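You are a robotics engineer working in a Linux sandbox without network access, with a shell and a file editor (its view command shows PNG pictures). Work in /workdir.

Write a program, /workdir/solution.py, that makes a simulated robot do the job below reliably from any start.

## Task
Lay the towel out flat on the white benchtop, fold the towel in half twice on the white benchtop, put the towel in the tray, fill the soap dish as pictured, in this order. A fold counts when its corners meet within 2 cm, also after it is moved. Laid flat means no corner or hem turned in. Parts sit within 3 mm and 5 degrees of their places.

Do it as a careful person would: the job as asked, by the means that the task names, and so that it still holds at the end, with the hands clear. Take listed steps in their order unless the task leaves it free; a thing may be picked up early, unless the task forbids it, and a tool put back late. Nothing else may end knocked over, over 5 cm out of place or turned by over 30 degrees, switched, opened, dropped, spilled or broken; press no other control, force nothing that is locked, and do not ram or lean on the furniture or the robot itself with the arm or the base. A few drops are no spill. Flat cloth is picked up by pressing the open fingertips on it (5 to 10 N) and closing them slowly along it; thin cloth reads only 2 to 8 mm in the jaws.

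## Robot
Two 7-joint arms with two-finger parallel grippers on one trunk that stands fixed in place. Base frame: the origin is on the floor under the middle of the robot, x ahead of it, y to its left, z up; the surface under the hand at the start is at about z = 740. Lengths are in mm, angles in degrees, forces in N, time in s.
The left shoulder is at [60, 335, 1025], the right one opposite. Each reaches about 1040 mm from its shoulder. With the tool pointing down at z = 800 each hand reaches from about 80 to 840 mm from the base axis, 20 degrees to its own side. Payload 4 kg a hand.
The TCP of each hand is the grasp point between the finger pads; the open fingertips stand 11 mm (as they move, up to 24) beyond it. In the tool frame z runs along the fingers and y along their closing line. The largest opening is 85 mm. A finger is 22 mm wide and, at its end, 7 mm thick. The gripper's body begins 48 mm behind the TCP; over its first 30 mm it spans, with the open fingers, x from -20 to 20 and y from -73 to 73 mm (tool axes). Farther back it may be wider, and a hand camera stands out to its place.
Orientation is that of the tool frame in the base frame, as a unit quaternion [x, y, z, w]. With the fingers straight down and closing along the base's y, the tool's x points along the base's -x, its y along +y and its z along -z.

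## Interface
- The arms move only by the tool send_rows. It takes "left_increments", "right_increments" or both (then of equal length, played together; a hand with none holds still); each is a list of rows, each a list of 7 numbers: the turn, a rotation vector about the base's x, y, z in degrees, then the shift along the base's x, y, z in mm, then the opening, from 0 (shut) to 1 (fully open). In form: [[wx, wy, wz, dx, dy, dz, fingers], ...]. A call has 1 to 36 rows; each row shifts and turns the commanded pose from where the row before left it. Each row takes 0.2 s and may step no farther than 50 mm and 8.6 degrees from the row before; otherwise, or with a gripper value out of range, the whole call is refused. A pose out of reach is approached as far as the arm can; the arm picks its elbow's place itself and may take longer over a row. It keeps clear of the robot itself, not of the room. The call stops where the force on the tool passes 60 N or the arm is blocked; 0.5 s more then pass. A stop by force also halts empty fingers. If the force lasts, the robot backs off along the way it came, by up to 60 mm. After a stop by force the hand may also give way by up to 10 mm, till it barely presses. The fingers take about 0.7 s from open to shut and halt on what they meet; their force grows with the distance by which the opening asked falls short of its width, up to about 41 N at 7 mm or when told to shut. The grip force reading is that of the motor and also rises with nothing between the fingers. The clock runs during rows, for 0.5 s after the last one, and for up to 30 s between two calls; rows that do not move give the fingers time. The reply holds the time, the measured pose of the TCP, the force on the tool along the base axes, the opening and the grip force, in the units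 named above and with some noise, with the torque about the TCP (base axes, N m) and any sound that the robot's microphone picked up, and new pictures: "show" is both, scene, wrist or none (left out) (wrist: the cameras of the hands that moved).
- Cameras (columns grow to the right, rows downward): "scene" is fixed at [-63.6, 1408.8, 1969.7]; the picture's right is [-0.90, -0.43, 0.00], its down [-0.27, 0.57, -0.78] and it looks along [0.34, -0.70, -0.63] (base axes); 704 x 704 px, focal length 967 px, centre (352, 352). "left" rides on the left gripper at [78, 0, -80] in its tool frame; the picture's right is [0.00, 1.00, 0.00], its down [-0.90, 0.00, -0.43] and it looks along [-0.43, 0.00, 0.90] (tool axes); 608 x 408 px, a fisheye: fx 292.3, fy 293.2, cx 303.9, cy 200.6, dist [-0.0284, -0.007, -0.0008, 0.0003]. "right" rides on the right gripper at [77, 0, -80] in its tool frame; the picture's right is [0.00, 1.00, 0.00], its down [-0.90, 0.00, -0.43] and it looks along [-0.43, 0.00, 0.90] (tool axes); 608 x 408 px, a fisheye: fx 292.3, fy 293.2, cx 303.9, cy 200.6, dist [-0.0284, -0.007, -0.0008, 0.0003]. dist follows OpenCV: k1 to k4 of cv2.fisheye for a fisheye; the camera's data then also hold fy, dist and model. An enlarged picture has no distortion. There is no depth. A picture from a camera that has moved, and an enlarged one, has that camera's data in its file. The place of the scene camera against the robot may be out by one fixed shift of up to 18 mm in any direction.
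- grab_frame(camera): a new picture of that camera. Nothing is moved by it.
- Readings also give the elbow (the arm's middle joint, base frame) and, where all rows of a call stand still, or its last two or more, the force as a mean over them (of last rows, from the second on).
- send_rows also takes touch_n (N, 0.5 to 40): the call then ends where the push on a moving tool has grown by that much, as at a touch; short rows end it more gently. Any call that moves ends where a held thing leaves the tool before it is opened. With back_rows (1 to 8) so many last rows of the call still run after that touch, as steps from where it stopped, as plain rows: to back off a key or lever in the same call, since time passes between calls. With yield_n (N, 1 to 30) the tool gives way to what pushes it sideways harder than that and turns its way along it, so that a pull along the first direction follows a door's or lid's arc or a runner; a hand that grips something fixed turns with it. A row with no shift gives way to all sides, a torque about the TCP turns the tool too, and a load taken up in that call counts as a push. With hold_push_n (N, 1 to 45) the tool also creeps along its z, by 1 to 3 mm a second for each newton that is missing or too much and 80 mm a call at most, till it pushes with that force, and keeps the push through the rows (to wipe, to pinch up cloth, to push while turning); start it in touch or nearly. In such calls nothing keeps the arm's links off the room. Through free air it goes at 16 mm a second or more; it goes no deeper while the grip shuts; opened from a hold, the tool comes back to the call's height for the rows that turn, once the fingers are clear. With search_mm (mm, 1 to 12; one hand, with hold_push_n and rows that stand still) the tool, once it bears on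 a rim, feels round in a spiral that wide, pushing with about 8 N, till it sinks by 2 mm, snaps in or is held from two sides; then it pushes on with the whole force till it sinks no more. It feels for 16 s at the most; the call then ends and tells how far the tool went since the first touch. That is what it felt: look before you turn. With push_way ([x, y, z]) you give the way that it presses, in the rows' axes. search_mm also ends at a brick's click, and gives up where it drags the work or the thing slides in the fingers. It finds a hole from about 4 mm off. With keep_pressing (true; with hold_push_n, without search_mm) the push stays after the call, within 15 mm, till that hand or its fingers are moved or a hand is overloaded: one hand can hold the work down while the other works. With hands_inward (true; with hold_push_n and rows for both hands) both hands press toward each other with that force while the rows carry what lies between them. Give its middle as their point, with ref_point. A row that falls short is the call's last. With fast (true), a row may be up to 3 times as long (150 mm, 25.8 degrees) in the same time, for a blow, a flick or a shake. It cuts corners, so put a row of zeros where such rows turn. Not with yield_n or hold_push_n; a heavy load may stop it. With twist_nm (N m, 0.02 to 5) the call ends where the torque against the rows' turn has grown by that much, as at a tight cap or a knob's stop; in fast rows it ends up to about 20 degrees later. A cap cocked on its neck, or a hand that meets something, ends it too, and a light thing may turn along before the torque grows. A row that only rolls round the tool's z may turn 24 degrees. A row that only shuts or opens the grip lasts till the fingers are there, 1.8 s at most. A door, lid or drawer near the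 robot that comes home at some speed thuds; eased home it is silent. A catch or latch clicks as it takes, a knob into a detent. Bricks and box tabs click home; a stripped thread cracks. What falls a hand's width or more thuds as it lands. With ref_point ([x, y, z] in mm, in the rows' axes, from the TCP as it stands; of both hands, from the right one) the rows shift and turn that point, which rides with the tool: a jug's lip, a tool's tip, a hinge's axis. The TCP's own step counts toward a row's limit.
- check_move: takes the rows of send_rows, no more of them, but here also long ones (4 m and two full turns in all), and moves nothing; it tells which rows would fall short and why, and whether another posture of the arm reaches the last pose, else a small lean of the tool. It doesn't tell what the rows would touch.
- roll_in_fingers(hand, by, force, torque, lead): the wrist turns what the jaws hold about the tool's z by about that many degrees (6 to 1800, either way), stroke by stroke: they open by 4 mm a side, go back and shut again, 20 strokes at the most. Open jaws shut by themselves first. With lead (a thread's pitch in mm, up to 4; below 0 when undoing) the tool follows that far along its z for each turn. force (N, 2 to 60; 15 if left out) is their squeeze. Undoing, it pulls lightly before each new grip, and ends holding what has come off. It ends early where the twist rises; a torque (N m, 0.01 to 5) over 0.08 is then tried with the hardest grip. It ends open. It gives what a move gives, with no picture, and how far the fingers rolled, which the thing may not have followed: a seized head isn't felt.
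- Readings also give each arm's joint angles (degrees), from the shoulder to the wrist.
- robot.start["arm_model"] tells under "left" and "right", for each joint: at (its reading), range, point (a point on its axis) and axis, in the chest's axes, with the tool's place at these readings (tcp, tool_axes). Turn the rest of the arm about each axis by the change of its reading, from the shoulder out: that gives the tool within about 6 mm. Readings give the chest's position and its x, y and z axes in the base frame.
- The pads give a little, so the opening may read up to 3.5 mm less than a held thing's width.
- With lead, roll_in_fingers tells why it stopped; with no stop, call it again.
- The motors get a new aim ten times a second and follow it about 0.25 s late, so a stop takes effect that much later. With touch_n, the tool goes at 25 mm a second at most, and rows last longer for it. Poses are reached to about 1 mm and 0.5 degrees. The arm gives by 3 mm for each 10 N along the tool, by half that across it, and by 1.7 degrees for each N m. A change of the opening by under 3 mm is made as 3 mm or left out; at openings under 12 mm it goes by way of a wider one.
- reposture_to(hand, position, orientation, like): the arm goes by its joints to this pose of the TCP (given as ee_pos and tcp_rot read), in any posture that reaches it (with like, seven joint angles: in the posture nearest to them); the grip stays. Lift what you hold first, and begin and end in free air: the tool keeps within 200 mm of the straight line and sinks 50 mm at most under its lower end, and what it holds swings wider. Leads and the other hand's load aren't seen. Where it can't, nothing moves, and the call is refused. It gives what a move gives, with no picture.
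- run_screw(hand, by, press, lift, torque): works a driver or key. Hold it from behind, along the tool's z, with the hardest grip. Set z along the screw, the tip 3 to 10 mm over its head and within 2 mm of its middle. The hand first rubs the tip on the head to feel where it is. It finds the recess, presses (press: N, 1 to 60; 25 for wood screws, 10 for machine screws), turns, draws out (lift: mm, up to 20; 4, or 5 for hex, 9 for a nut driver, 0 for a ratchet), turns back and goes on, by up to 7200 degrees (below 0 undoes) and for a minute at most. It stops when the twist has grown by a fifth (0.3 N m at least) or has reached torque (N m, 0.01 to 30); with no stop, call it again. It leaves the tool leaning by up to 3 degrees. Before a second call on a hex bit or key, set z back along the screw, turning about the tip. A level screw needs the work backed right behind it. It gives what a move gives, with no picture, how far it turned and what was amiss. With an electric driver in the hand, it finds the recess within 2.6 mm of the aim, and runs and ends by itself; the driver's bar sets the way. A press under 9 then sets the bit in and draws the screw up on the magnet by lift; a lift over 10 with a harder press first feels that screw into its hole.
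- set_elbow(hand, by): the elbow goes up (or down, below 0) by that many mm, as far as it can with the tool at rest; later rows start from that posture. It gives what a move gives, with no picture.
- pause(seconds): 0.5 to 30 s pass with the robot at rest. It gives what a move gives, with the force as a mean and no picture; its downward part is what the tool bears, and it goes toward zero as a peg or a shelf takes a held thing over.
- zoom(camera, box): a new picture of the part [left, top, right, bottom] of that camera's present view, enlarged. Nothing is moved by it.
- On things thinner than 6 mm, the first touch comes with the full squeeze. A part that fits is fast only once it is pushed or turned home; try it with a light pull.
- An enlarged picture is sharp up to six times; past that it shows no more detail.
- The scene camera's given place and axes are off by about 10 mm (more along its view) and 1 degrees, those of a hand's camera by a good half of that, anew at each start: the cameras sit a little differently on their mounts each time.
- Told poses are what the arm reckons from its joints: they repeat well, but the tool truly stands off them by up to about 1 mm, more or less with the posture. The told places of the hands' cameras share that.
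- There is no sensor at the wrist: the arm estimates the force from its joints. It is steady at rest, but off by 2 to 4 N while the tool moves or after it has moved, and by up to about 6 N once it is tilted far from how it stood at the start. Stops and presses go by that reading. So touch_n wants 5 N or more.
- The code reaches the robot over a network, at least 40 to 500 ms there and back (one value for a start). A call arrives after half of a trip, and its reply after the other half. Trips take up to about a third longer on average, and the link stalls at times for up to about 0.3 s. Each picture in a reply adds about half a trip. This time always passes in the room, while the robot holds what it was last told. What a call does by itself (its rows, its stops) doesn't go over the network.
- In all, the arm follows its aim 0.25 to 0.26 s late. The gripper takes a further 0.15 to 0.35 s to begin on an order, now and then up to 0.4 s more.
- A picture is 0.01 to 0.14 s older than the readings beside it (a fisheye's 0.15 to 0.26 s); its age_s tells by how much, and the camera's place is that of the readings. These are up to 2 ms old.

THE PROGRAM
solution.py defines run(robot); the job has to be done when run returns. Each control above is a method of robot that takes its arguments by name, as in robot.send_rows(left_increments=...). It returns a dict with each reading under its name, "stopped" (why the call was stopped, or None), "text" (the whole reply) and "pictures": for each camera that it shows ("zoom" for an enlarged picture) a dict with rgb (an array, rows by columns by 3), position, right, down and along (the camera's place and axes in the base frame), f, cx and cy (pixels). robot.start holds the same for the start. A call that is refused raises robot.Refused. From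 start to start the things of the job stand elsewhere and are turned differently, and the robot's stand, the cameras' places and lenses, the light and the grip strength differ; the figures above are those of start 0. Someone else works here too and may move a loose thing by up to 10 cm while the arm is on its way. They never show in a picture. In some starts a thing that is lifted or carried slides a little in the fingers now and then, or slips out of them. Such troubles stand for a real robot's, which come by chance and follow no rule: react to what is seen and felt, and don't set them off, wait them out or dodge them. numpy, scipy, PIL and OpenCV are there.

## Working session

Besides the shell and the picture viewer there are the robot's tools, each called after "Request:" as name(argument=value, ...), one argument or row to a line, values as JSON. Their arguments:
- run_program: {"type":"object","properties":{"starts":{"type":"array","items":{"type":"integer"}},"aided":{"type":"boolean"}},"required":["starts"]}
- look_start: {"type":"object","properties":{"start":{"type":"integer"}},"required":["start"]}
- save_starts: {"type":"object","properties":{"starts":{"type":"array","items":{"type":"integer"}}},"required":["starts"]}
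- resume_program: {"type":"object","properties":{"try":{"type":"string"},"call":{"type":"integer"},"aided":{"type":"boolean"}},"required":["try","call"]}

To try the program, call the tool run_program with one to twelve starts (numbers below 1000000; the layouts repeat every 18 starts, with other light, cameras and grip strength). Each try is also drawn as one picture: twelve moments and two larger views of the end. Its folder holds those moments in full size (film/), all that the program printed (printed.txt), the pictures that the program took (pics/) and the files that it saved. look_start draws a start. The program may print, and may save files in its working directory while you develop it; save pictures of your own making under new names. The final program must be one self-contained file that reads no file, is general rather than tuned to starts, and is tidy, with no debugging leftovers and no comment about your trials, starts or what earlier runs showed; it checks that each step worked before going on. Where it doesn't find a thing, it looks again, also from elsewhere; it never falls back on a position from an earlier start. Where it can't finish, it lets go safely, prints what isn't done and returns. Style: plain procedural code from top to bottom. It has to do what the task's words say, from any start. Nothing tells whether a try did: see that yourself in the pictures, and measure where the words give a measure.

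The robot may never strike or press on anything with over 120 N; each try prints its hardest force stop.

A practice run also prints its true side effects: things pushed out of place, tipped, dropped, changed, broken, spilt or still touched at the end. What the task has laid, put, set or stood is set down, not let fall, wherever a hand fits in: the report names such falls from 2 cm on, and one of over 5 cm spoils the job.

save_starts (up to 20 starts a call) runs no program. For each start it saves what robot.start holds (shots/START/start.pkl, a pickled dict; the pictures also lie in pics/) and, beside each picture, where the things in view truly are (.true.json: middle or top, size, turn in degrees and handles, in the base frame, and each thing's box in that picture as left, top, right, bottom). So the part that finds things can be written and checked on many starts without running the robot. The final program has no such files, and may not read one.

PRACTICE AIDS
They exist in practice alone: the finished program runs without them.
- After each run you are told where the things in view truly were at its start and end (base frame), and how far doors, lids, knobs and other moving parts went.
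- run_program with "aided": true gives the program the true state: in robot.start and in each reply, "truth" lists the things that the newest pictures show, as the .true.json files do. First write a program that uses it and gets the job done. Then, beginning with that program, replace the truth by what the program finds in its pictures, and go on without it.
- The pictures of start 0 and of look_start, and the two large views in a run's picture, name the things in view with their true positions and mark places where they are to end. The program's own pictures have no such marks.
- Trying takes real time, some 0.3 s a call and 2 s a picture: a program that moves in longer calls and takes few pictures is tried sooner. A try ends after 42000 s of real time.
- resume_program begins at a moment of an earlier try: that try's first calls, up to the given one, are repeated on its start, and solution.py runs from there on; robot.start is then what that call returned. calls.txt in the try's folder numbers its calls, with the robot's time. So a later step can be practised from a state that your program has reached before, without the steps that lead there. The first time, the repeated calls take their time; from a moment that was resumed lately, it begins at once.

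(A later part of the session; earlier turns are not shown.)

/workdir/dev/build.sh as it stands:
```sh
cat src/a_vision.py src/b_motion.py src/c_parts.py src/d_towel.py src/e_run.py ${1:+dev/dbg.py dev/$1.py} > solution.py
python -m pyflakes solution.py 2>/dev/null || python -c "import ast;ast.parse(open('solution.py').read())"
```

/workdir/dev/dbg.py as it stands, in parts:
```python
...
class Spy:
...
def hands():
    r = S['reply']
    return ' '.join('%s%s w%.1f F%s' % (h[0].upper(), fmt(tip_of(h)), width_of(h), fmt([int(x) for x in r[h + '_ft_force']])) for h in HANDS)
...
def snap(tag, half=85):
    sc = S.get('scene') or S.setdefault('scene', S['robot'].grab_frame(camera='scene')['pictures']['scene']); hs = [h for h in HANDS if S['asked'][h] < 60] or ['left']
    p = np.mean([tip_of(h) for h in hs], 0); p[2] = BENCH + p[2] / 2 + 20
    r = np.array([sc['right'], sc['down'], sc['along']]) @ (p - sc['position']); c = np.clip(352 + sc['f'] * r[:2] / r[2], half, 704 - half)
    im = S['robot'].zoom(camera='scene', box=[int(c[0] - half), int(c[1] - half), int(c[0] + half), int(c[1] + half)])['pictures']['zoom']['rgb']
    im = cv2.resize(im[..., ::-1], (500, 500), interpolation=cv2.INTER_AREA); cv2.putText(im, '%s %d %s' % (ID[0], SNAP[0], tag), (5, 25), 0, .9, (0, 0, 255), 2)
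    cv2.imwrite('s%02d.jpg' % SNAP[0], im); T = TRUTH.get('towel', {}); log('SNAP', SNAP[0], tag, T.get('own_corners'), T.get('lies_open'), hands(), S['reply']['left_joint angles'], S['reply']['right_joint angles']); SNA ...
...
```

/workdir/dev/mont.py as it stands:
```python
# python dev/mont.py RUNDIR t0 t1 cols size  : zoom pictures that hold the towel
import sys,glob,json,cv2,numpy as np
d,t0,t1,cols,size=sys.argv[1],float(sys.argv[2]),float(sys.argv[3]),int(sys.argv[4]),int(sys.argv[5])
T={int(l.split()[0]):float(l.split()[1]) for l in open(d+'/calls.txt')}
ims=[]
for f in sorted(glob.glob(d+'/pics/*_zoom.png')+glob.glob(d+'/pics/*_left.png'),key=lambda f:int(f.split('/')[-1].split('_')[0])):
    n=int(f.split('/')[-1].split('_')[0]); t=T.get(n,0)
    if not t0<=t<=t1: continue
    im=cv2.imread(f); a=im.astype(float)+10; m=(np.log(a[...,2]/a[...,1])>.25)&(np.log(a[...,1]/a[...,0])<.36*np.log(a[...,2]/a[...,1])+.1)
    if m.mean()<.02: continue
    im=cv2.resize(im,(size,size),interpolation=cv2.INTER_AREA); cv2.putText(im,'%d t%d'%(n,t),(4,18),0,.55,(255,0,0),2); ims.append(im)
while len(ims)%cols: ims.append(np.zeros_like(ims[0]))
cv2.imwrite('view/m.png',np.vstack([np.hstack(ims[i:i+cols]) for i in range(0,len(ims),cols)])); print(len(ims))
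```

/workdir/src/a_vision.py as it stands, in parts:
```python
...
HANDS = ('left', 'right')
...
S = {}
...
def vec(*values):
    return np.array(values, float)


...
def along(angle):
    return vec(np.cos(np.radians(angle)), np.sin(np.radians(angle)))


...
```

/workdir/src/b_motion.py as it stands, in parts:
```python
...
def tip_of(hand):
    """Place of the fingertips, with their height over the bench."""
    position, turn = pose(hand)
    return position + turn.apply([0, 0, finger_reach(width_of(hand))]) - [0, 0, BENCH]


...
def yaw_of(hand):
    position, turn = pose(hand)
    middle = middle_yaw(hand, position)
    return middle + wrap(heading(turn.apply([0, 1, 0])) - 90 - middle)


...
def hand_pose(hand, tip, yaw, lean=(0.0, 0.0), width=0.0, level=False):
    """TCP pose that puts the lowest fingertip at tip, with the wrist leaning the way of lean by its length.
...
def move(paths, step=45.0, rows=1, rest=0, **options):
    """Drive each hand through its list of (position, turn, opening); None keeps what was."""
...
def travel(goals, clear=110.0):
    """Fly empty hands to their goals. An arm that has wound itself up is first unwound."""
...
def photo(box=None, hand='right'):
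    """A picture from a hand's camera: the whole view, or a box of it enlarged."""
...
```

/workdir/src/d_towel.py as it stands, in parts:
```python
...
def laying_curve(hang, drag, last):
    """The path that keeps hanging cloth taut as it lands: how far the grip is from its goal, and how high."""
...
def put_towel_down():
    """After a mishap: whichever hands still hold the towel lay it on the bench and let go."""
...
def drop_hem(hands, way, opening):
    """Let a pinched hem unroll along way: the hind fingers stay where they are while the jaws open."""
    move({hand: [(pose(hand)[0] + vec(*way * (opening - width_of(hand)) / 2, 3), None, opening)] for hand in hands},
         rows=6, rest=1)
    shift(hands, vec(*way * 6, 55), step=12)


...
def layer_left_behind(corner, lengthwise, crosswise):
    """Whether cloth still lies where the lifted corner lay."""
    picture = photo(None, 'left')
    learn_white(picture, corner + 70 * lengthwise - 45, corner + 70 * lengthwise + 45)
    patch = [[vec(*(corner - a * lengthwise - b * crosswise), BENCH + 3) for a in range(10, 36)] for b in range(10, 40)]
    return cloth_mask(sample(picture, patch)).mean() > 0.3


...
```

View /workdir/view/m.png

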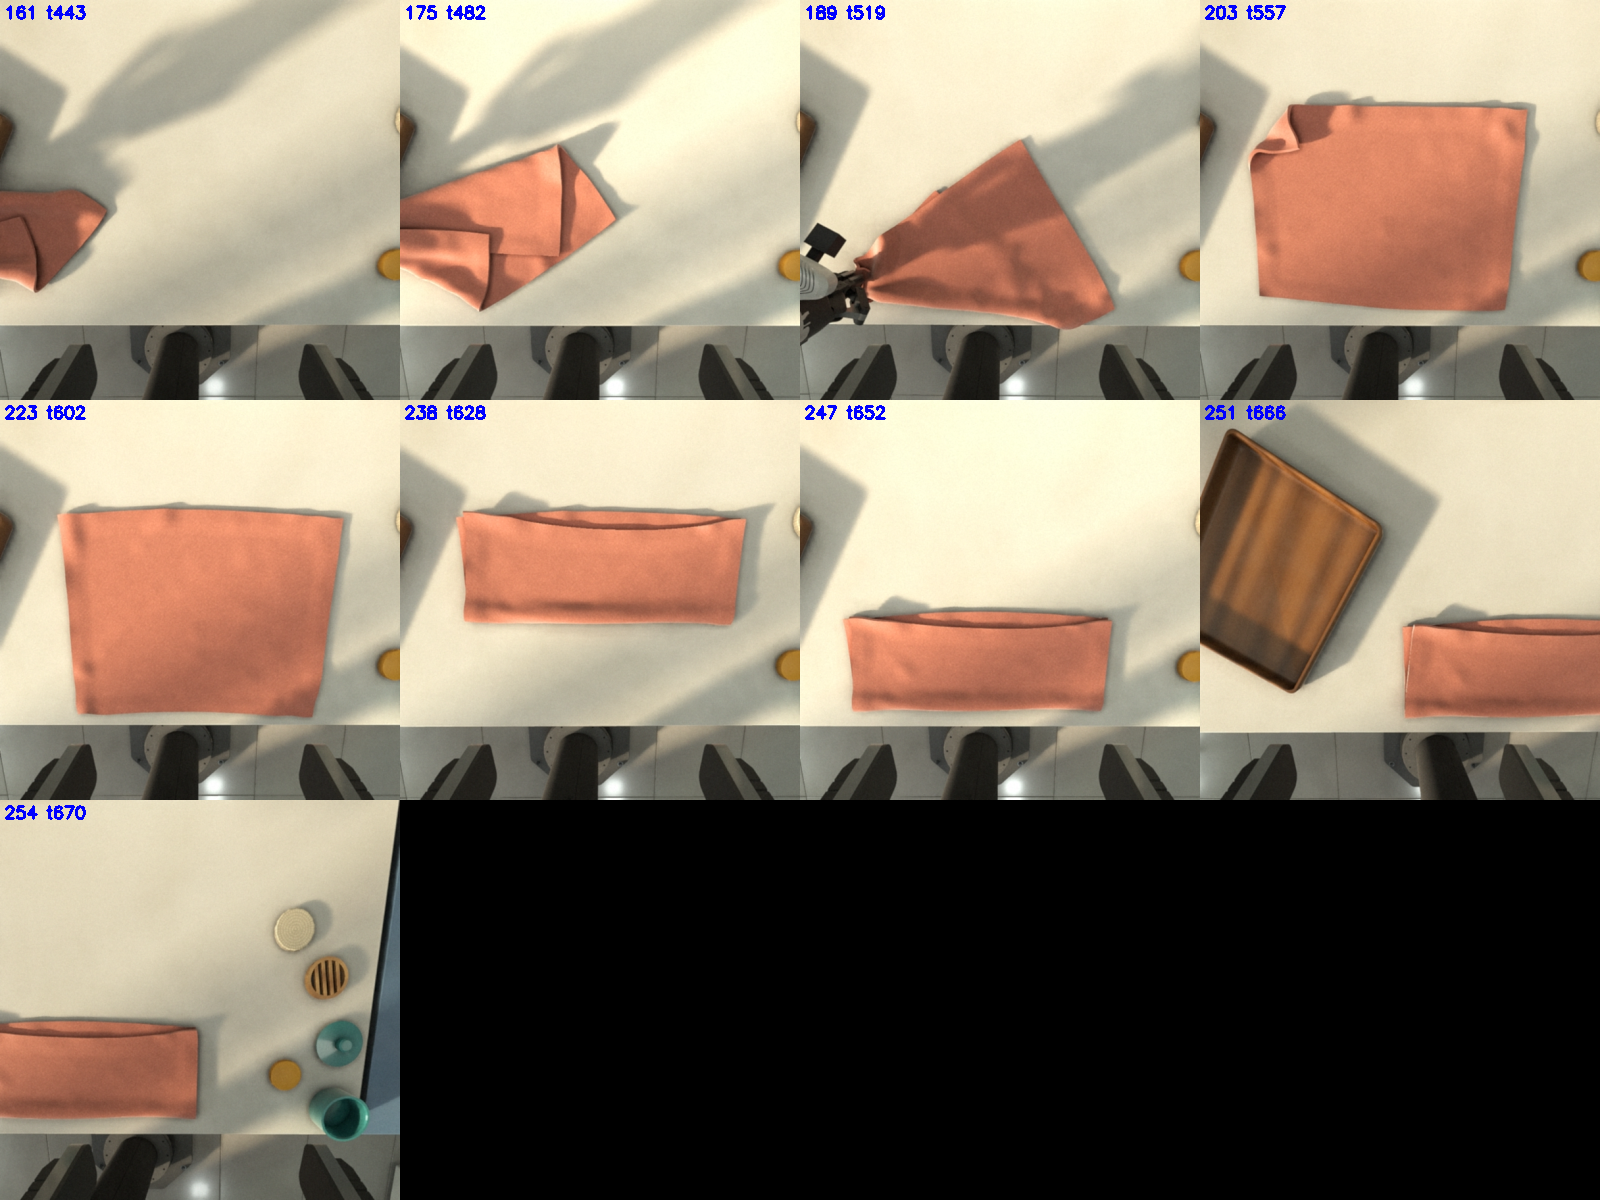

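```bash
cd /workdir; sed -i 's/t=T.get(n,0)/t=n/; s/%d t%d.%(n,t)/%d'"'"'%n/' dev/mont.py; python dev/mont.py runs/052_start42 255 400 3 520
```

```text
9
```

View /workdir/view/m.png

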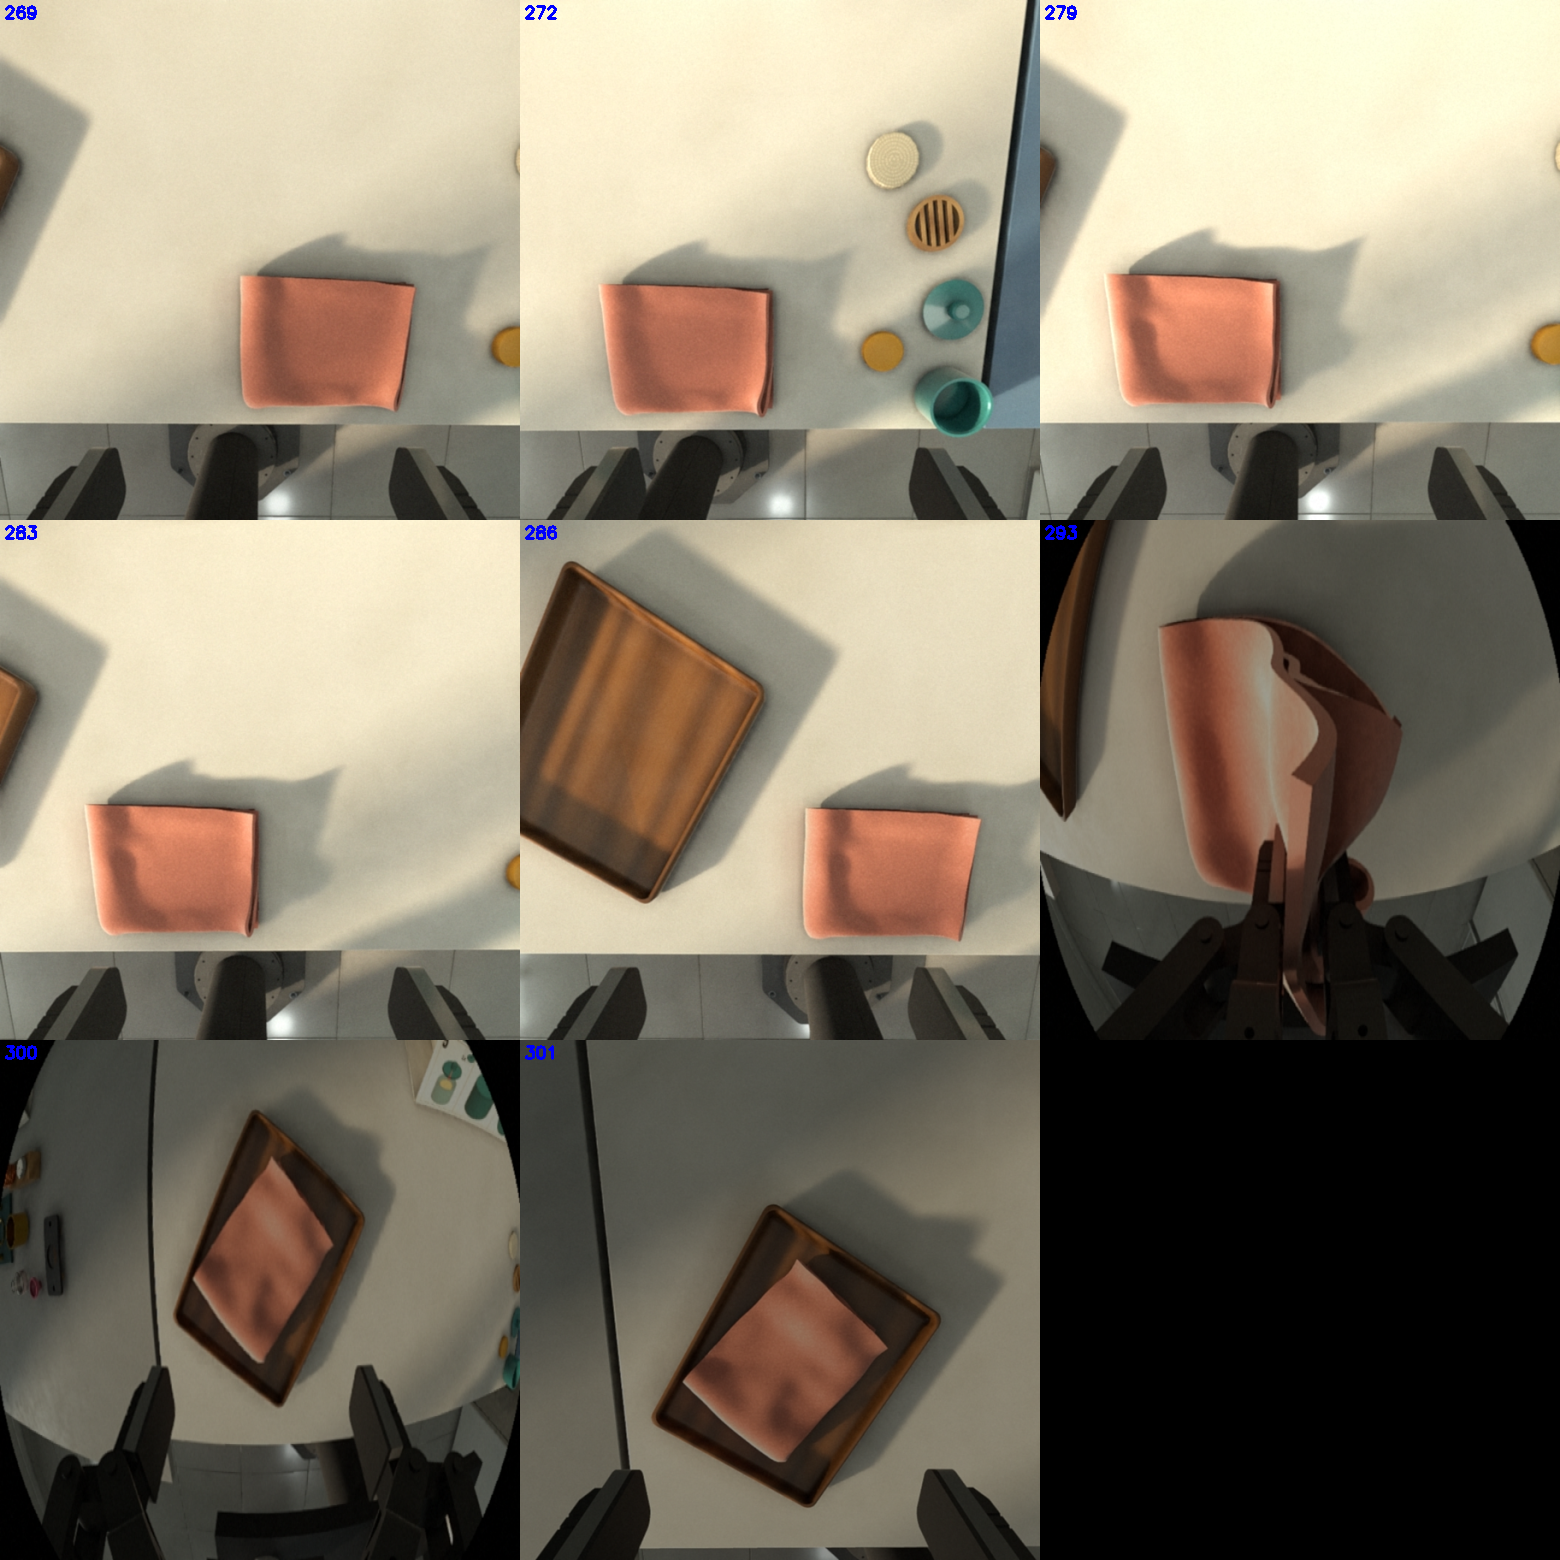

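```bash
cd /workdir; cat > dev/lifts.py <<'EOF'
import sys,glob,cv2,numpy as np,os
ims=[];ims2=[]
for d in sorted(sum([glob.glob('runs/%s_start*'%r) for r in sys.argv[1:]],[])):
    fs=sorted(glob.glob(d+'/pics/*_left.png'),key=lambda f:int(f.split('/')[-1].split('_')[0]))[1:]
    for f in fs:
        n=int(f.split('/')[-1].split('_')[0]); z=d+'/pics/%03d_zoom.png'%(n+1)
        if os.path.exists(z):
            im=cv2.imread(z); h=im.shape[0]; im=cv2.resize(im[int(.35*h):,int(.15*h):int(.8*h)],(300,300),interpolation=cv2.INTER_AREA); L=ims2
        else:
            im=cv2.imread(f)[40:,120:488]; im=cv2.resize(im,(300,300),interpolation=cv2.INTER_AREA); L=ims
        im=(255*(im/255.)**.75).astype(np.uint8)
        cv2.putText(im,'%s %d'%(d[5:].replace('start',''),n),(4,18),0,.55,(255,0,0),2); L.append(im)
for L,o in ((ims,'m'),(ims2,'m2')):
    while len(L)%6: L.append(np.zeros_like(L[0]))
    cv2.imwrite('view/%s.png'%o,np.vstack([np.hstack(L[i:i+6]) for i in range(0,len(L),6)])); print(len(L))
EOF
python dev/lifts.py 052; grep -h "scoop_stack" runs/04[6-9]*/log.txt runs/05[01]*/log.txt | grep -o "L([^)]*) w[0-9.]*" | awk '{print $2}' | sort | uniq -c | sort -k2.2n | tr '\n' ' '
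```

```text
24
18
      1 w12.4       1 w12.7       1 w13.2       1 w13.3       1 w14.0       1 w16.0       1 w16.6       1 w17.3       1 w18.2       2 w13.6       2 w13.7       2 w14.4       2 w14.7       2 w15.1       2 w16.5       2 w16.8       3 w12.8       3 w14.1       3 w14.5       3 w14.8       3 w15.6       4 w17.2 
```

View /workdir/view/m.png

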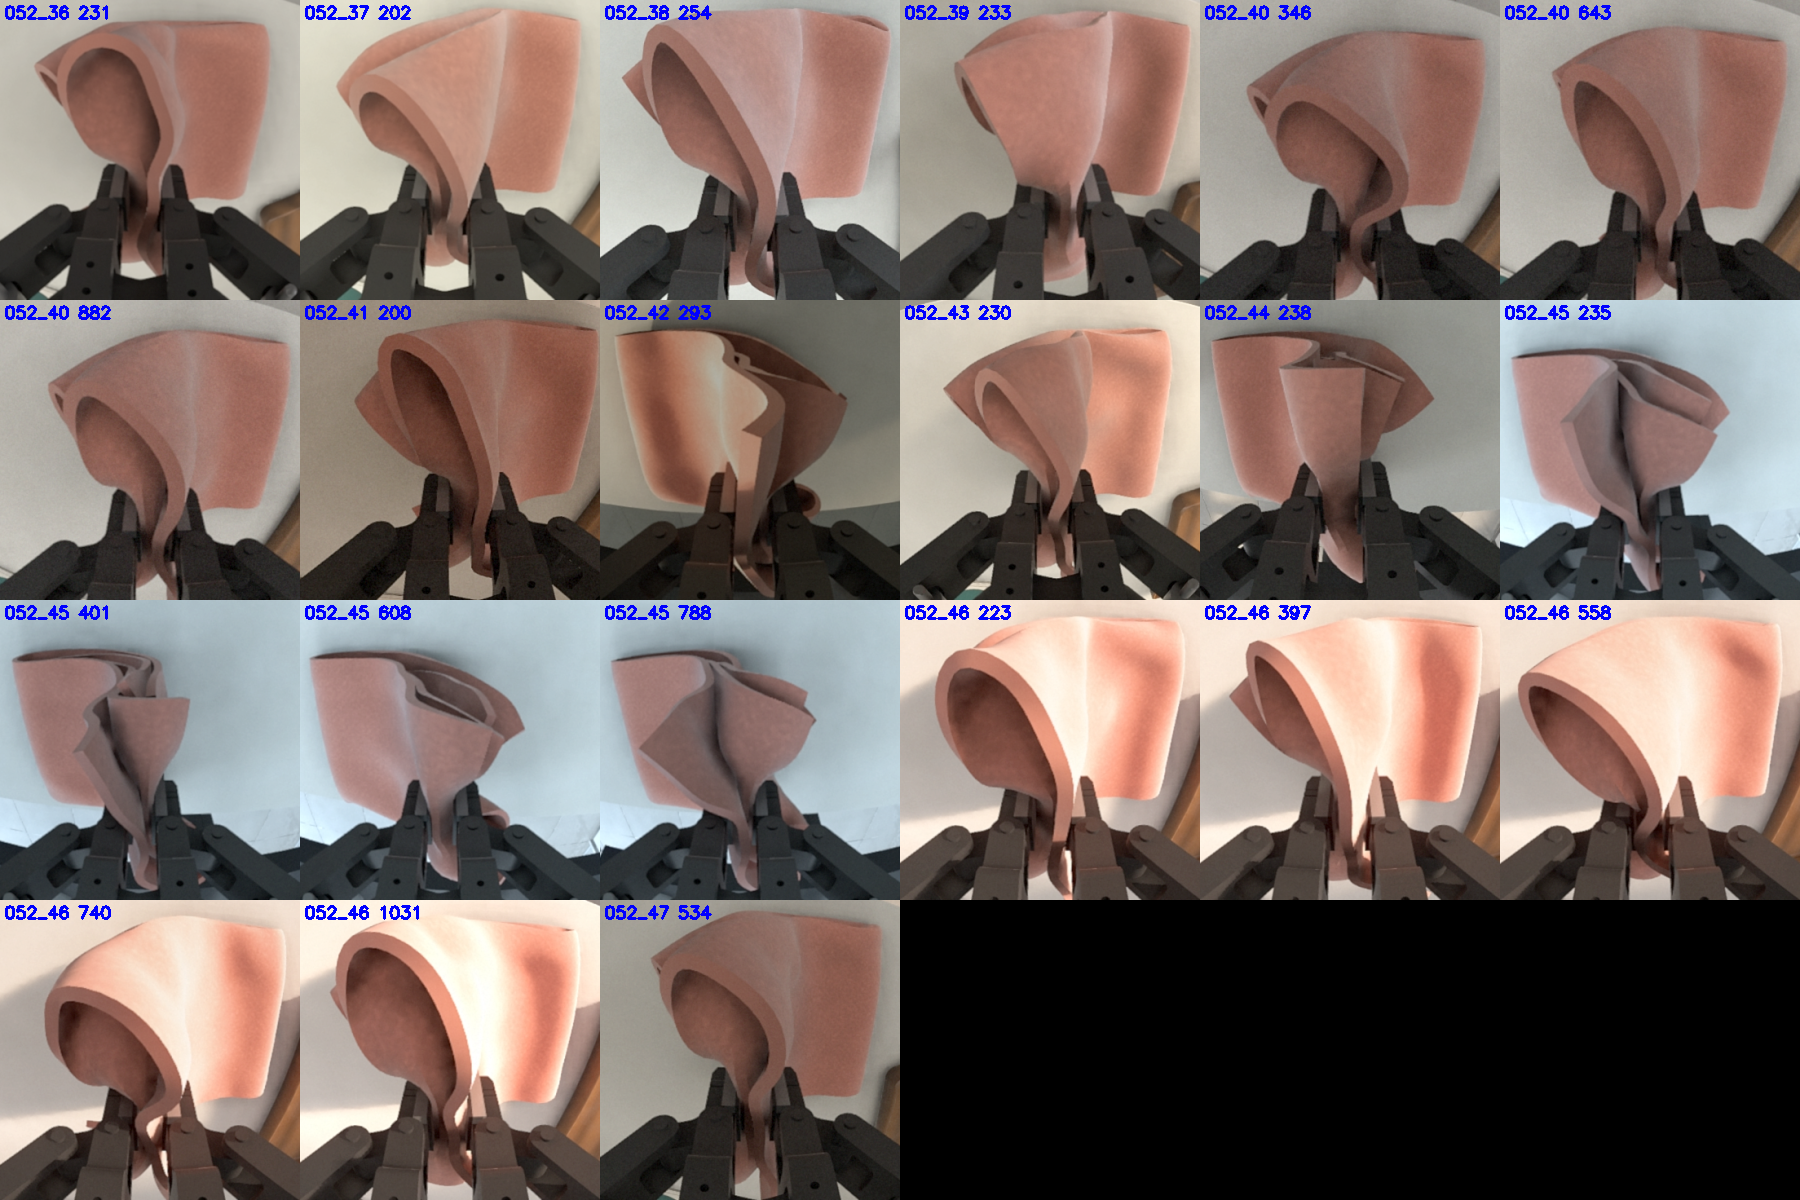

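View /workdir/view/m2.png

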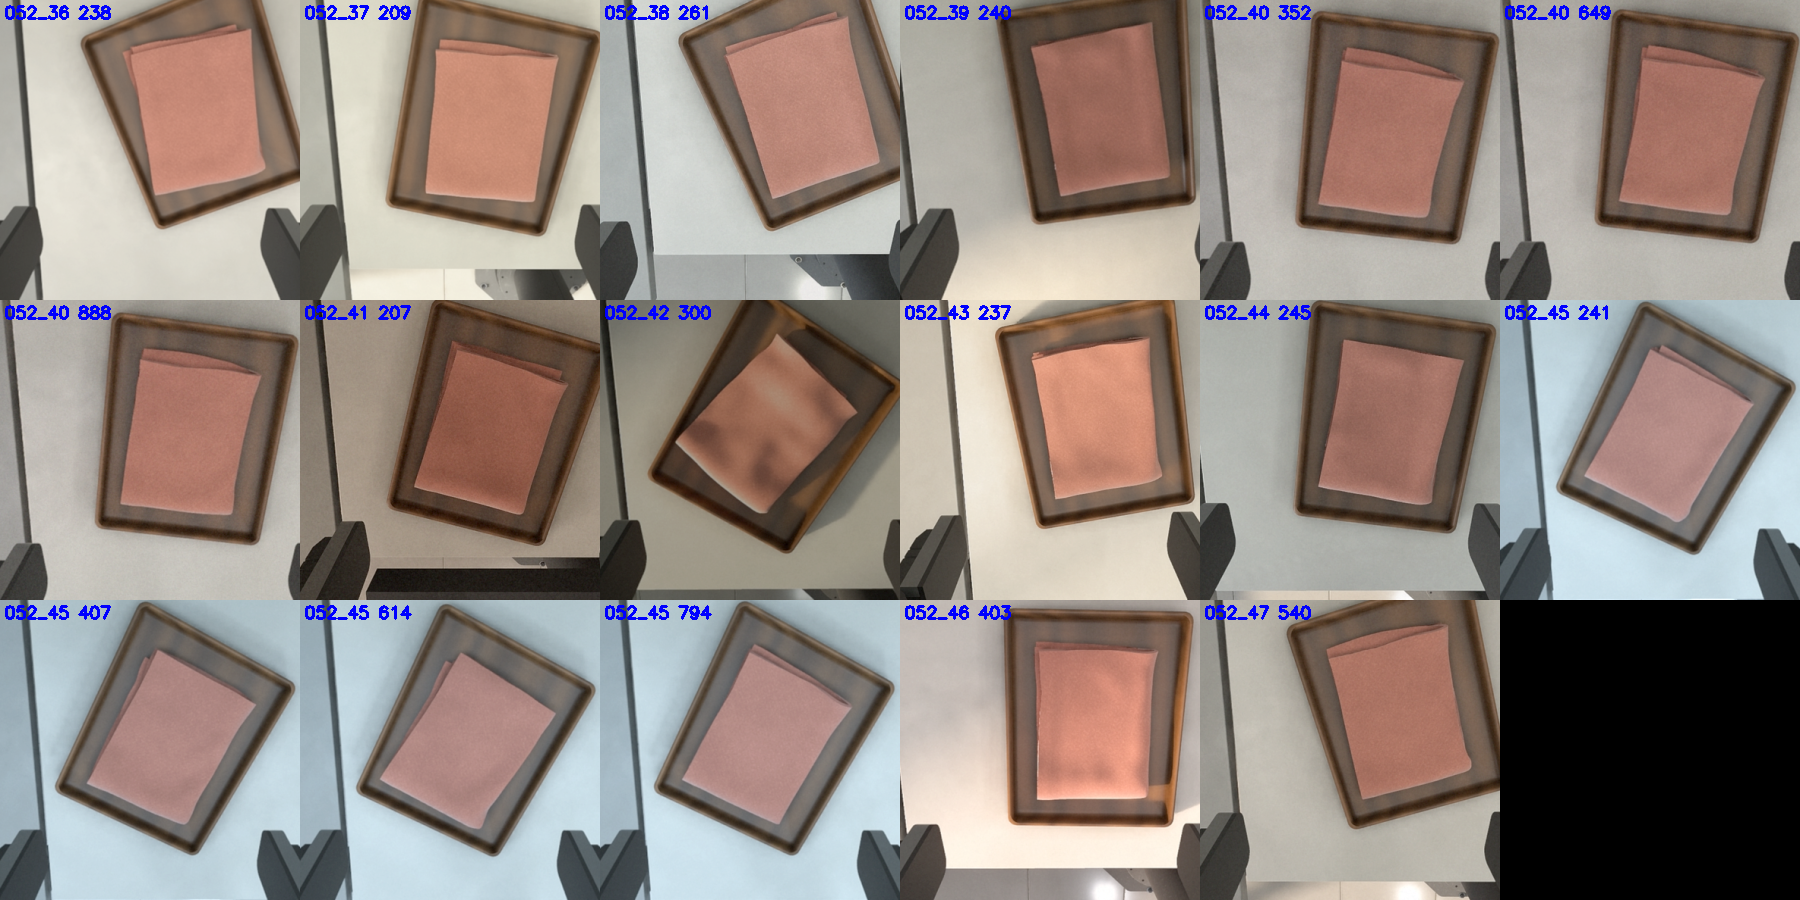

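```bash
cd /workdir; python - <<'EOF'
import cv2,numpy as np
ims=[]
for n in (223,397,558,1031):
    im=cv2.imread('runs/052_start46/pics/%d_left.png'%n); cv2.putText(im,str(n),(4,18),0,.6,(255,0,0),2); ims.append(im)
cv2.imwrite('view/m.png',np.vstack([np.hstack(ims[:2]),np.hstack(ims[2:])]))
EOF
grep -n -B12 -A14 "grab_frame" runs/052_start42/calls.txt | awk -F'[-:]' '{print $2}' | awk '$2>600 && $2<680' | tr '\n' ';'
```

```text
222 602.0 s send_rows;223 602.4 s grab_frame;224 603.0 s zoom;225 606.1 s send_rows;226 606.5 s grab_frame;227 607.1 s zoom;228 610.5 s send_rows;229 612.8 s send_rows;230 617.2 s send_rows;231 618.9 s send_rows;232 621.4 s send_rows;233 621.8 s grab_frame;234 622.4 s zoom;235 624.8 s send_rows;236 625.2 s grab_frame;237 625.8 s zoom;238 628.8 s send_rows;239 629.3 s grab_frame;240 629.9 s zoom;241 635.3 s send_rows;242 640.6 s send_rows;243 642.0 s send_rows;244 644.2 s send_rows;245 648.3 s send_rows;246 651.6 s send_rows;247 652.0 s grab_frame;248 657.5 s send_rows;249 662.0 s send_rows;250 664.4 s send_rows;251 666.3 s send_rows;252 669.2 s send_rows;253 669.6 s grab_frame;254 670.1 s zoom;255 674.0 s send_rows;256 674.5 s grab_frame;257 675.2 s zoom;
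```

View /workdir/view/m.png

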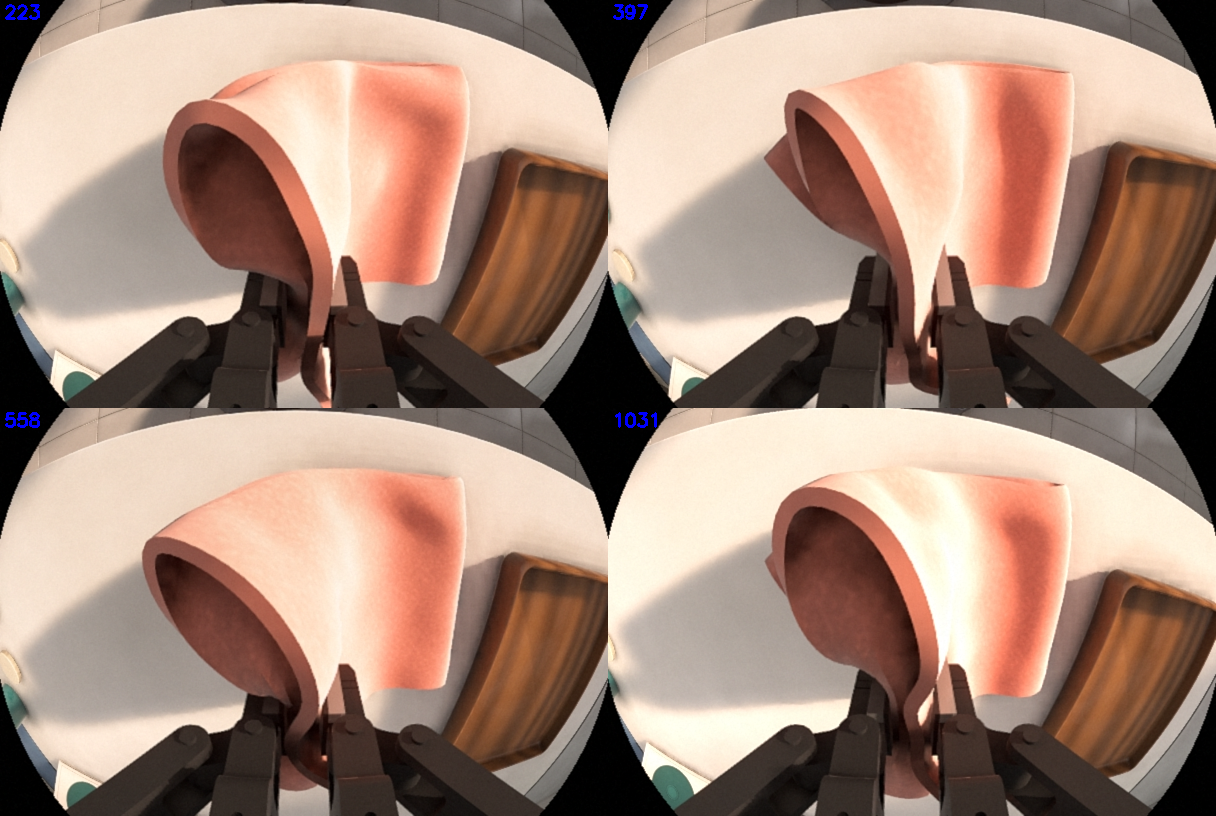

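```bash
cd /workdir; cat > dev/y1.py <<'EOF'
def init(robot):
    S.clear()
    S.update({'robot': robot, 'reply': robot.start, 'asked': {'left': 0, 'right': 85.0},
              'mount': {hand: np.zeros(6) for hand in HANDS}, 'white': {hand: np.zeros(2) for hand in HANDS},
              'edge': 374.0, 'parts': {}, 'fitted': [], 'held': None, 'towel at': 'bench', 'drawn': -1, 'let go': vec(0, 0), 'loose': vec(1, -1)})
def run(robot):
    robot = Spy(robot); init(robot)
    print(hands(), robot.start['text'][:600])
    snap('start', 60); photo(None, 'left'); print(TRUTH['towel'])
    u = along(-31.0)
    end = tip_of('left')[:2] + u * 150; yaw = yaw_of('left')
    for back, height in laying_curve(142, 8, 19):
        move({'left': [(*hand_pose('left', vec(*(end - u * back), height + 12), yaw, -8 * u), None)]}, 20)
        snap('lay', 60); print(hands(), TRUTH['towel']['own_corners'])
    photo(None, 'left')
    drop_hem(['left'], u, 72); snap('end', 60); print(hands(), TRUTH['towel']['own_corners'])
EOF
sh dev/build.sh y1
```

```text
(no output)
```

Request:
resume_program(
  try="052_start42",
  call=248,
  aided=true,
)

```text
start 42: the program ran to its end; ended at 682 s after 23 calls; force stops 0; side effects: none; picture: runs/053_start42/film.png
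truly, at the start (base frame, mm): towel middle [628.0, 61.0, 761.0], its own corners [[719.0, 104.0, 743.0], [655.0, -36.0, 743.0], [632.0, -87.0, 785.0], [596.0, 184.0, 743.0]], 32% lying open; white benchtop top [750.0, 10.0, 740.0], turned -90.0 degrees; wash tray top [618.0, 335.0, 746.0], turned -121.0 degrees; soap dish middle [649.0, -324.0, 765.0], turned 170.0 degrees; drain grid middle [617.0, -443.0, 746.0], turned 100.0 degrees; loofah pad middle [568.0, -223.0, 745.0], turned 173.0 degrees; round soap middle [499.0, -304.0, 748.0], turned 53.0 degrees; dish lid middle [769.0, -369.0, 754.0], turned 18.0 degrees; tray middle [618.0, 335.0, 754.0], turned -121.0 degrees
truly, at the end (base frame, mm): towel middle [618.0, 342.0, 762.0], its own corners [[736.0, 335.0, 752.0], [735.0, 328.0, 749.0], [691.0, 362.0, 749.0], [735.0, 335.0, 765.0]], 25% lying open; white benchtop top [750.0, 10.0, 740.0], turned -90.0 degrees; soap dish middle [417.0, -472.0, 765.0], turned 170.0 degrees; drain grid middle [617.0, -443.0, 746.0], turned 100.0 degrees; loofah pad middle [682.0, -393.0, 745.0], turned 172.0 degrees; round soap middle [474.0, -392.0, 748.0], turned 53.0 degrees; dish lid middle [522.0, -472.0, 754.0], turned 18.0 degrees; tray middle [618.0, 335.0, 754.0], turned -121.0 degrees; turmeric carton middle [500.0, -665.0, 749.0], turned -82.0 degrees; gift box left front ear middle [490.0, -795.0, 741.0], turned to -0.0 degrees (shut 90.0, open 0.0); peel carton middle [600.0, -660.0, 749.0], turned -100.0 degrees
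truly, parts that move: gift box left front ear turns from 90 (shut) to 0 (open) degrees: -0 at the start, -0 to -0 on the way, -0 at the end; gift box left side turns from 90 (shut) to 0 (open) degrees: -0 at the start, -0 to -0 on the way, -0 at the end; gift box left back ear turns from 90 (shut) to 0 (open) degrees: 0 at the start, 0 to 0 on the way, 0 at the end; gift box inner wall turns from 90 (shut) to 0 (open) degrees: 0 at the start, 0 to 0 on the way, 0 at the end; gift box wall top turns from 90 (shut) to 0 (open) degrees: -0 at the start, -0 to -0 on the way, -0 at the end; gift box left lid wing turns from 90 (shut) to 0 (open) degrees: 0 at the start, 0 to 0 on the way, 0 at the end; gift box front wall turns from 90 (shut) to 0 (open) degrees: -0 at the start, -0 to -0 on the way, -0 at the end
L(525,406,225) w11.2 F(0,-1,0) R(330,-581,341) w84.8 F(0,0,0) clock: 657.5
left_ee_pos: [521.7, 407.4, 989.6]
left_tcp_rot: [0.87, 0.488, 0.036, 0.063]
left_ft_force: [0.7, -1.7, -0.2]
left_ft_torque: [0.33, 0.08, -0.08]
left_width: 11.2
left_grip_force: 16.8
left_joint angles: [3.0, 20.8, 22.9, 93.5, -16.0, 62.6, -33.5]
left_elbow: [212.0, 328.3, 1417.0]
right_ee_pos: [329.9, -580.9, 1091.4]
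right_tcp_rot: [1.0, 0.0, 0.0, 0.001]
right_ft_force: [0.0, 0.6, 0.3]
right_ft_torque: [0.07, 0.12, -0.04]
right_width: 84.8
right_grip_force: 0.1
right_joint angles: [-34.8, 7.5, 9.6, 90.1, -1.2, 82.4, 44.5]
right_elbow: [102.7, -366.1, 1442.0]
left joints allow a 
{'name': 'towel', 'centre': [521.0, 403.0, 914.0], 'corners': [[597.0, 378.0, 881.0], [578.0, 461.0, 868.0], [450.0, 407.0, 853.0], [501.0, 333.0, 978.0]], 'top_z': 1020.0, 'own_corners': [[576.0, 430.0, 986.0], [576.0, 418.0, 983.0], [583.0, 425.0, 952.0], [523.0, 463.0, 1019.0]], 'lies_open': 0.11}
L(525,405,161) w11.2 F(0,0,-1) R(330,-581,341) w84.8 F(0,0,0) [[576.0, 431.0, 920.0], [575.0, 418.0, 918.0], [583.0, 425.0, 888.0], [524.0, 463.0, 954.0]]
L(542,395,147) w11.2 F(-1,-1,-1) R(330,-581,341) w84.8 F(0,0,0) [[593.0, 421.0, 907.0], [593.0, 409.0, 904.0], [601.0, 415.0, 874.0], [541.0, 454.0, 941.0]]
L(568,379,130) w11.2 F(0,0,-2) R(330,-581,341) w84.8 F(0,0,0) [[619.0, 405.0, 889.0], [619.0, 394.0, 886.0], [625.0, 399.0, 847.0], [565.0, 438.0, 923.0]]
L(597,362,106) w11.2 F(-1,0,-1) R(330,-581,341) w84.8 F(0,0,0) [[647.0, 388.0, 865.0], [647.0, 376.0, 862.0], [652.0, 381.0, 817.0], [589.0, 420.0, 899.0]]
L(625,346,73.5) w11.2 F(-1,-1,-3) R(330,-581,341) w84.8 F(0,0,0) [[676.0, 371.0, 834.0], [675.0, 361.0, 830.0], [670.0, 362.0, 770.0], [616.0, 403.0, 867.0]]
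L(642,335,47.3) w11.2 F(0,0,0) R(330,-581,341) w84.8 F(0,0,0) [[693.0, 360.0, 808.0], [693.0, 351.0, 803.0], [683.0, 361.0, 758.0], [634.0, 392.0, 840.0]]
L(652,330,39.8) w11.2 F(0,0,1) R(330,-581,341) w84.8 F(0,0,0) [[703.0, 354.0, 801.0], [703.0, 344.0, 796.0], [689.0, 363.0, 758.0], [643.0, 387.0, 833.0]]
L(653,328,32.8) w11.2 F(0,0,0) R(330,-581,341) w84.8 F(0,0,0) [[704.0, 352.0, 793.0], [703.0, 341.0, 788.0], [693.0, 359.0, 754.0], [644.0, 385.0, 826.0]]
L(682,310,98.1) w72.8 F(0,-1,-2) R(330,-581,341) w84.8 F(0,0,0) [[736.0, 335.0, 752.0], [735.0, 328.0, 749.0], [691.0, 362.0, 749.0], [735.0, 335.0, 765.0]]
```

```bash
cd /workdir; grep -h -A1 "scoop_stack" runs/04[4-9]*/log.txt runs/05[01]*/log.txt | grep -o "L([^)]*) w[0-9.]*" | awk '{printf "%s ", $2; if (NR%2==0) printf "| "}'; echo; grep -c "layer_left_behind.*True" runs/04[4-9]*/log.txt runs/050*/log.txt | grep -v ":0"; cat > dev/y2.py <<'EOF'
def init(robot):
    S.clear()
    S.update({'robot': robot, 'reply': robot.start, 'asked': {'left': 0, 'right': 85.0},
              'mount': {hand: np.zeros(6) for hand in HANDS}, 'white': {hand: np.zeros(2) for hand in HANDS},
              'edge': 374.0, 'parts': {}, 'fitted': [], 'held': None, 'towel at': 'bench', 'drawn': -1, 'let go': vec(0, 0), 'loose': vec(1, -1)})
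def run(robot):
    robot = Spy(robot); init(robot)
    snap('start', 45); photo(None, 'left'); print(hands(), TRUTH['towel']['own_corners'])
    way = vec(0, -1); place = tip_of('left')[:2]; yaw = yaw_of('left')
    for back, h in ((0, 30), (35, 90), (80, 150), (100, 225)):
        move({'left': [(*hand_pose('left', vec(*(place - way * back), h), yaw), None)]}, 15)
        snap('up', 50); photo(None, 'left'); print(hands(), TRUTH['towel']['own_corners'])
        if h > 50:
            tip = tip_of('left')
            travel({'right': (vec(tip[0] + 40, tip[1] - 210, h + 10), 270, vec(0, -35), 85, False)})
            photo(None, 'right')
    put_towel_down()
EOF
sh dev/build.sh y2
```

```text
w13.2 w12.4 | w14.1 w12.3 | w13.6 w12.0 | w15.1 w13.7 | w16.8 w14.4 | w14.8 w13.7 | w12.4 w10.8 | w14.8 w13.3 | w15.6 w13.9 | w16.5 w14.5 | w18.2 w13.2 | w12.8 w12.0 | w12.7 w12.5 | w14.5 w13.3 | w15.6 w12.7 | w13.3 w11.3 | w14.5 w12.8 | w16.8 w13.6 | w14.7 w13.6 | w14.7 w13.6 | w15.6 w14.0 | w13.7 w12.4 | w12.8 w12.4 | w13.6 w11.9 | w13.7 w13.3 | w16.0 w13.9 | w14.1 w12.8 | w17.2 w14.9 | w14.8 w13.1 | w14.4 w13.2 | w15.1 w13.7 | w16.6 w14.4 | w17.2 w14.0 | w14.4 w13.7 | w17.2 w16.4 | w14.5 w13.2 | w14.0 w11.5 | w17.3 w14.3 | w12.8 w12.1 | w14.1 w12.8 | w16.5 w13.9 | w17.2 w14.4 | 
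runs/049_start28/log.txt:3
```

Request:
resume_program(
  try="052_start42",
  call=245,
  aided=true,
)

```text
start 42: the program crashed; ended at 685 s after 25 calls; force stops 0; side effects: wash towel is still touched; picture: runs/054_start42/film.png
truly, at the start (base frame, mm): towel middle [628.0, 61.0, 761.0], its own corners [[719.0, 104.0, 743.0], [655.0, -36.0, 743.0], [632.0, -87.0, 785.0], [596.0, 184.0, 743.0]], 32% lying open; white benchtop top [750.0, 10.0, 740.0], turned -90.0 degrees; wash tray top [618.0, 335.0, 746.0], turned -121.0 degrees; soap dish middle [649.0, -324.0, 765.0], turned 170.0 degrees; drain grid middle [617.0, -443.0, 746.0], turned 100.0 degrees; loofah pad middle [568.0, -223.0, 745.0], turned 173.0 degrees; round soap middle [499.0, -304.0, 748.0], turned 53.0 degrees; dish lid middle [769.0, -369.0, 754.0], turned 18.0 degrees; tray middle [618.0, 335.0, 754.0], turned -121.0 degrees
truly, at the end (base frame, mm): towel middle [482.0, 89.0, 915.0], its own corners [[535.0, 51.0, 982.0], [525.0, 49.0, 974.0], [537.0, 49.0, 957.0], [544.0, 94.0, 1022.0]], 10% lying open; white benchtop top [750.0, 10.0, 740.0], turned -90.0 degrees; wash tray top [618.0, 335.0, 746.0], turned -121.0 degrees; soap dish middle [417.0, -472.0, 765.0], turned 170.0 degrees; drain grid middle [617.0, -443.0, 746.0], turned 100.0 degrees; loofah pad middle [682.0, -393.0, 745.0], turned 172.0 degrees; round soap middle [474.0, -392.0, 748.0], turned 53.0 degrees; dish lid middle [522.0, -472.0, 754.0], turned 18.0 degrees; tray middle [618.0, 335.0, 754.0], turned -121.0 degrees; turmeric carton middle [500.0, -665.0, 749.0], turned -82.0 degrees; gift box left front ear middle [490.0, -795.0, 741.0], turned to -0.0 degrees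 (shut 90.0, open 0.0); peel carton middle [600.0, -660.0, 749.0], turned -100.0 degrees
truly, parts that move: gift box left front ear turns from 90 (shut) to 0 (open) degrees: -0 at the start, -0 to -0 on the way, -0 at the end; gift box left side turns from 90 (shut) to 0 (open) degrees: -0 at the start, -0 to -0 on the way, -0 at the end; gift box left back ear turns from 90 (shut) to 0 (open) degrees: 0 at the start, 0 to 0 on the way, 0 at the end; gift box inner wall turns from 90 (shut) to 0 (open) degrees: 0 at the start, 0 to 0 on the way, 0 at the end; gift box wall top turns from 90 (shut) to 0 (open) degrees: -0 at the start, -0 to -0 on the way, -0 at the end; gift box left lid wing turns from 90 (shut) to 0 (open) degrees: 0 at the start, 0 to 0 on the way, 0 at the end; gift box front wall turns from 90 (shut) to 0 (open) degrees: -0 at the start, -0 to -0 on the way, -0 at the end
L(488,-14.1,7.3) w16.4 F(0,-5,13) R(330,-581,340) w84.8 F(0,0,0) [[542.0, -46.0, 755.0], [532.0, -42.0, 748.0], [540.0, -33.0, 743.0], [536.0, -45.0, 801.0]]
L(486,-9.2,21.9) w11.6 F(0,0,0) R(330,-581,340) w84.8 F(0,1,0) [[531.0, -45.0, 780.0], [522.0, -47.0, 772.0], [529.0, -50.0, 766.0], [539.0, -11.0, 822.0]]
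L(488,20.8,89.7) w11.6 F(0,0,-1) R(330,-581,340) w84.8 F(0,1,0) [[535.0, -14.0, 846.0], [526.0, -16.0, 837.0], [533.0, -20.0, 831.0], [543.0, 23.0, 889.0]]
L(488,65.7,150) w11.6 F(1,0,0) R(527,-189,106) w84.8 F(1,1,-2) [[535.0, 31.0, 907.0], [525.0, 28.0, 898.0], [537.0, 28.0, 883.0], [544.0, 74.0, 947.0]]
L(488,86.1,225) w11.6 F(2,0,-1) R(528,-145,166) w84.8 F(2,1,-1) [[535.0, 51.0, 982.0], [525.0, 49.0, 974.0], [537.0, 49.0, 957.0], [544.0, 94.0, 1023.0]]
Traceback (most recent call last):
  File "solution.py", line 1642, in run
    put_towel_down()
    ~~~~~~~~~~~~~~^^
  File "solution.py", line 1573, in g
    try: r = f(*a, **k)
             ~^^^^^^^^^
  File "solution.py", line 1161, in put_towel_down
    shift(holding, vec(*(work_middle() - middle[:2]), 0), step=30, touch_n=25)
                         ~~~~~~~~~~~^^
  File "solution.py", line 887, in work_middle
    return vec(S['edge'] + 170, S['left end'] - 255)
                                ~^^^^^^^^^^^^
KeyError: 'left end'
```

```bash
cd /workdir; ls runs/054_start42/pics runs/054_start42; python - <<'EOF'
import cv2,numpy as np,glob
fs=[f for f in sorted(glob.glob('runs/054_start42/pics/*_right.png'))][1:]
ims=[cv2.resize(cv2.imread(f)[0:300,150:450],(600,600),interpolation=cv2.INTER_CUBIC) for f in fs[-3:]]
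s=[cv2.resize(cv2.imread(f),(600,600)) for f in sorted(glob.glob('runs/054_start42/s0*.jpg'))[:3]]
im=np.vstack([np.hstack(ims),np.hstack(s)]); cv2.imwrite('view/m.png',(255*(im/255.)**.7).astype(np.uint8))
EOF
```

```text
runs/054_start42:
calls.txt
film
film.png
joints.txt
log.txt
pics
printed.txt
s00.jpg
s01.jpg
s02.jpg
s03.jpg
s04.jpg
solution.py

runs/054_start42/pics:
293_scene.json
293_scene.png
294_zoom.json
294_zoom.png
295_left.json
295_left.png
297_zoom.json
297_zoom.png
298_left.json
298_left.png
300_zoom.json
300_zoom.png
301_left.json
301_left.png
303_right.json
303_right.png
305_zoom.json
305_zoom.png
306_left.json
306_left.png
308_right.json
308_right.png
310_zoom.json
310_zoom.png
311_left.json
311_left.png
313_right.json
313_right.pngTraceback (most recent call last):
  File "<stdin>", line 5, in <module>
    return _nx.concatenate(arrs, 0, dtype=dtype, casting=casting)
           ~~~~~~~~~~~~~~~^^^^^^^^^^^^^^^^^^^^^^^^^^^^^^^^^^^^^^^
ValueError: all the input array dimensions except for the concatenation axis must match exactly, but along dimension 1, the array at index 0 has size 1200 and the array at index 1 has size 1800
```

```bash
cd /workdir; python - <<'EOF'
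import cv2,numpy as np,glob
fs=[f for f in sorted(glob.glob('runs/054_start42/pics/*_right.png'))]
ims=[cv2.resize(cv2.imread(f)[0:340,134:474],(600,600),interpolation=cv2.INTER_CUBIC) for f in fs[-3:]]
s=[cv2.resize(cv2.imread(f),(600,600)) for f in sorted(glob.glob('runs/054_start42/s0*.jpg'))[:3]]
im=np.vstack([np.hstack(ims),np.hstack(s)]); cv2.imwrite('view/m.png',(255*(im/255.)**.7).astype(np.uint8))
EOF
```

```text
(no output)
```

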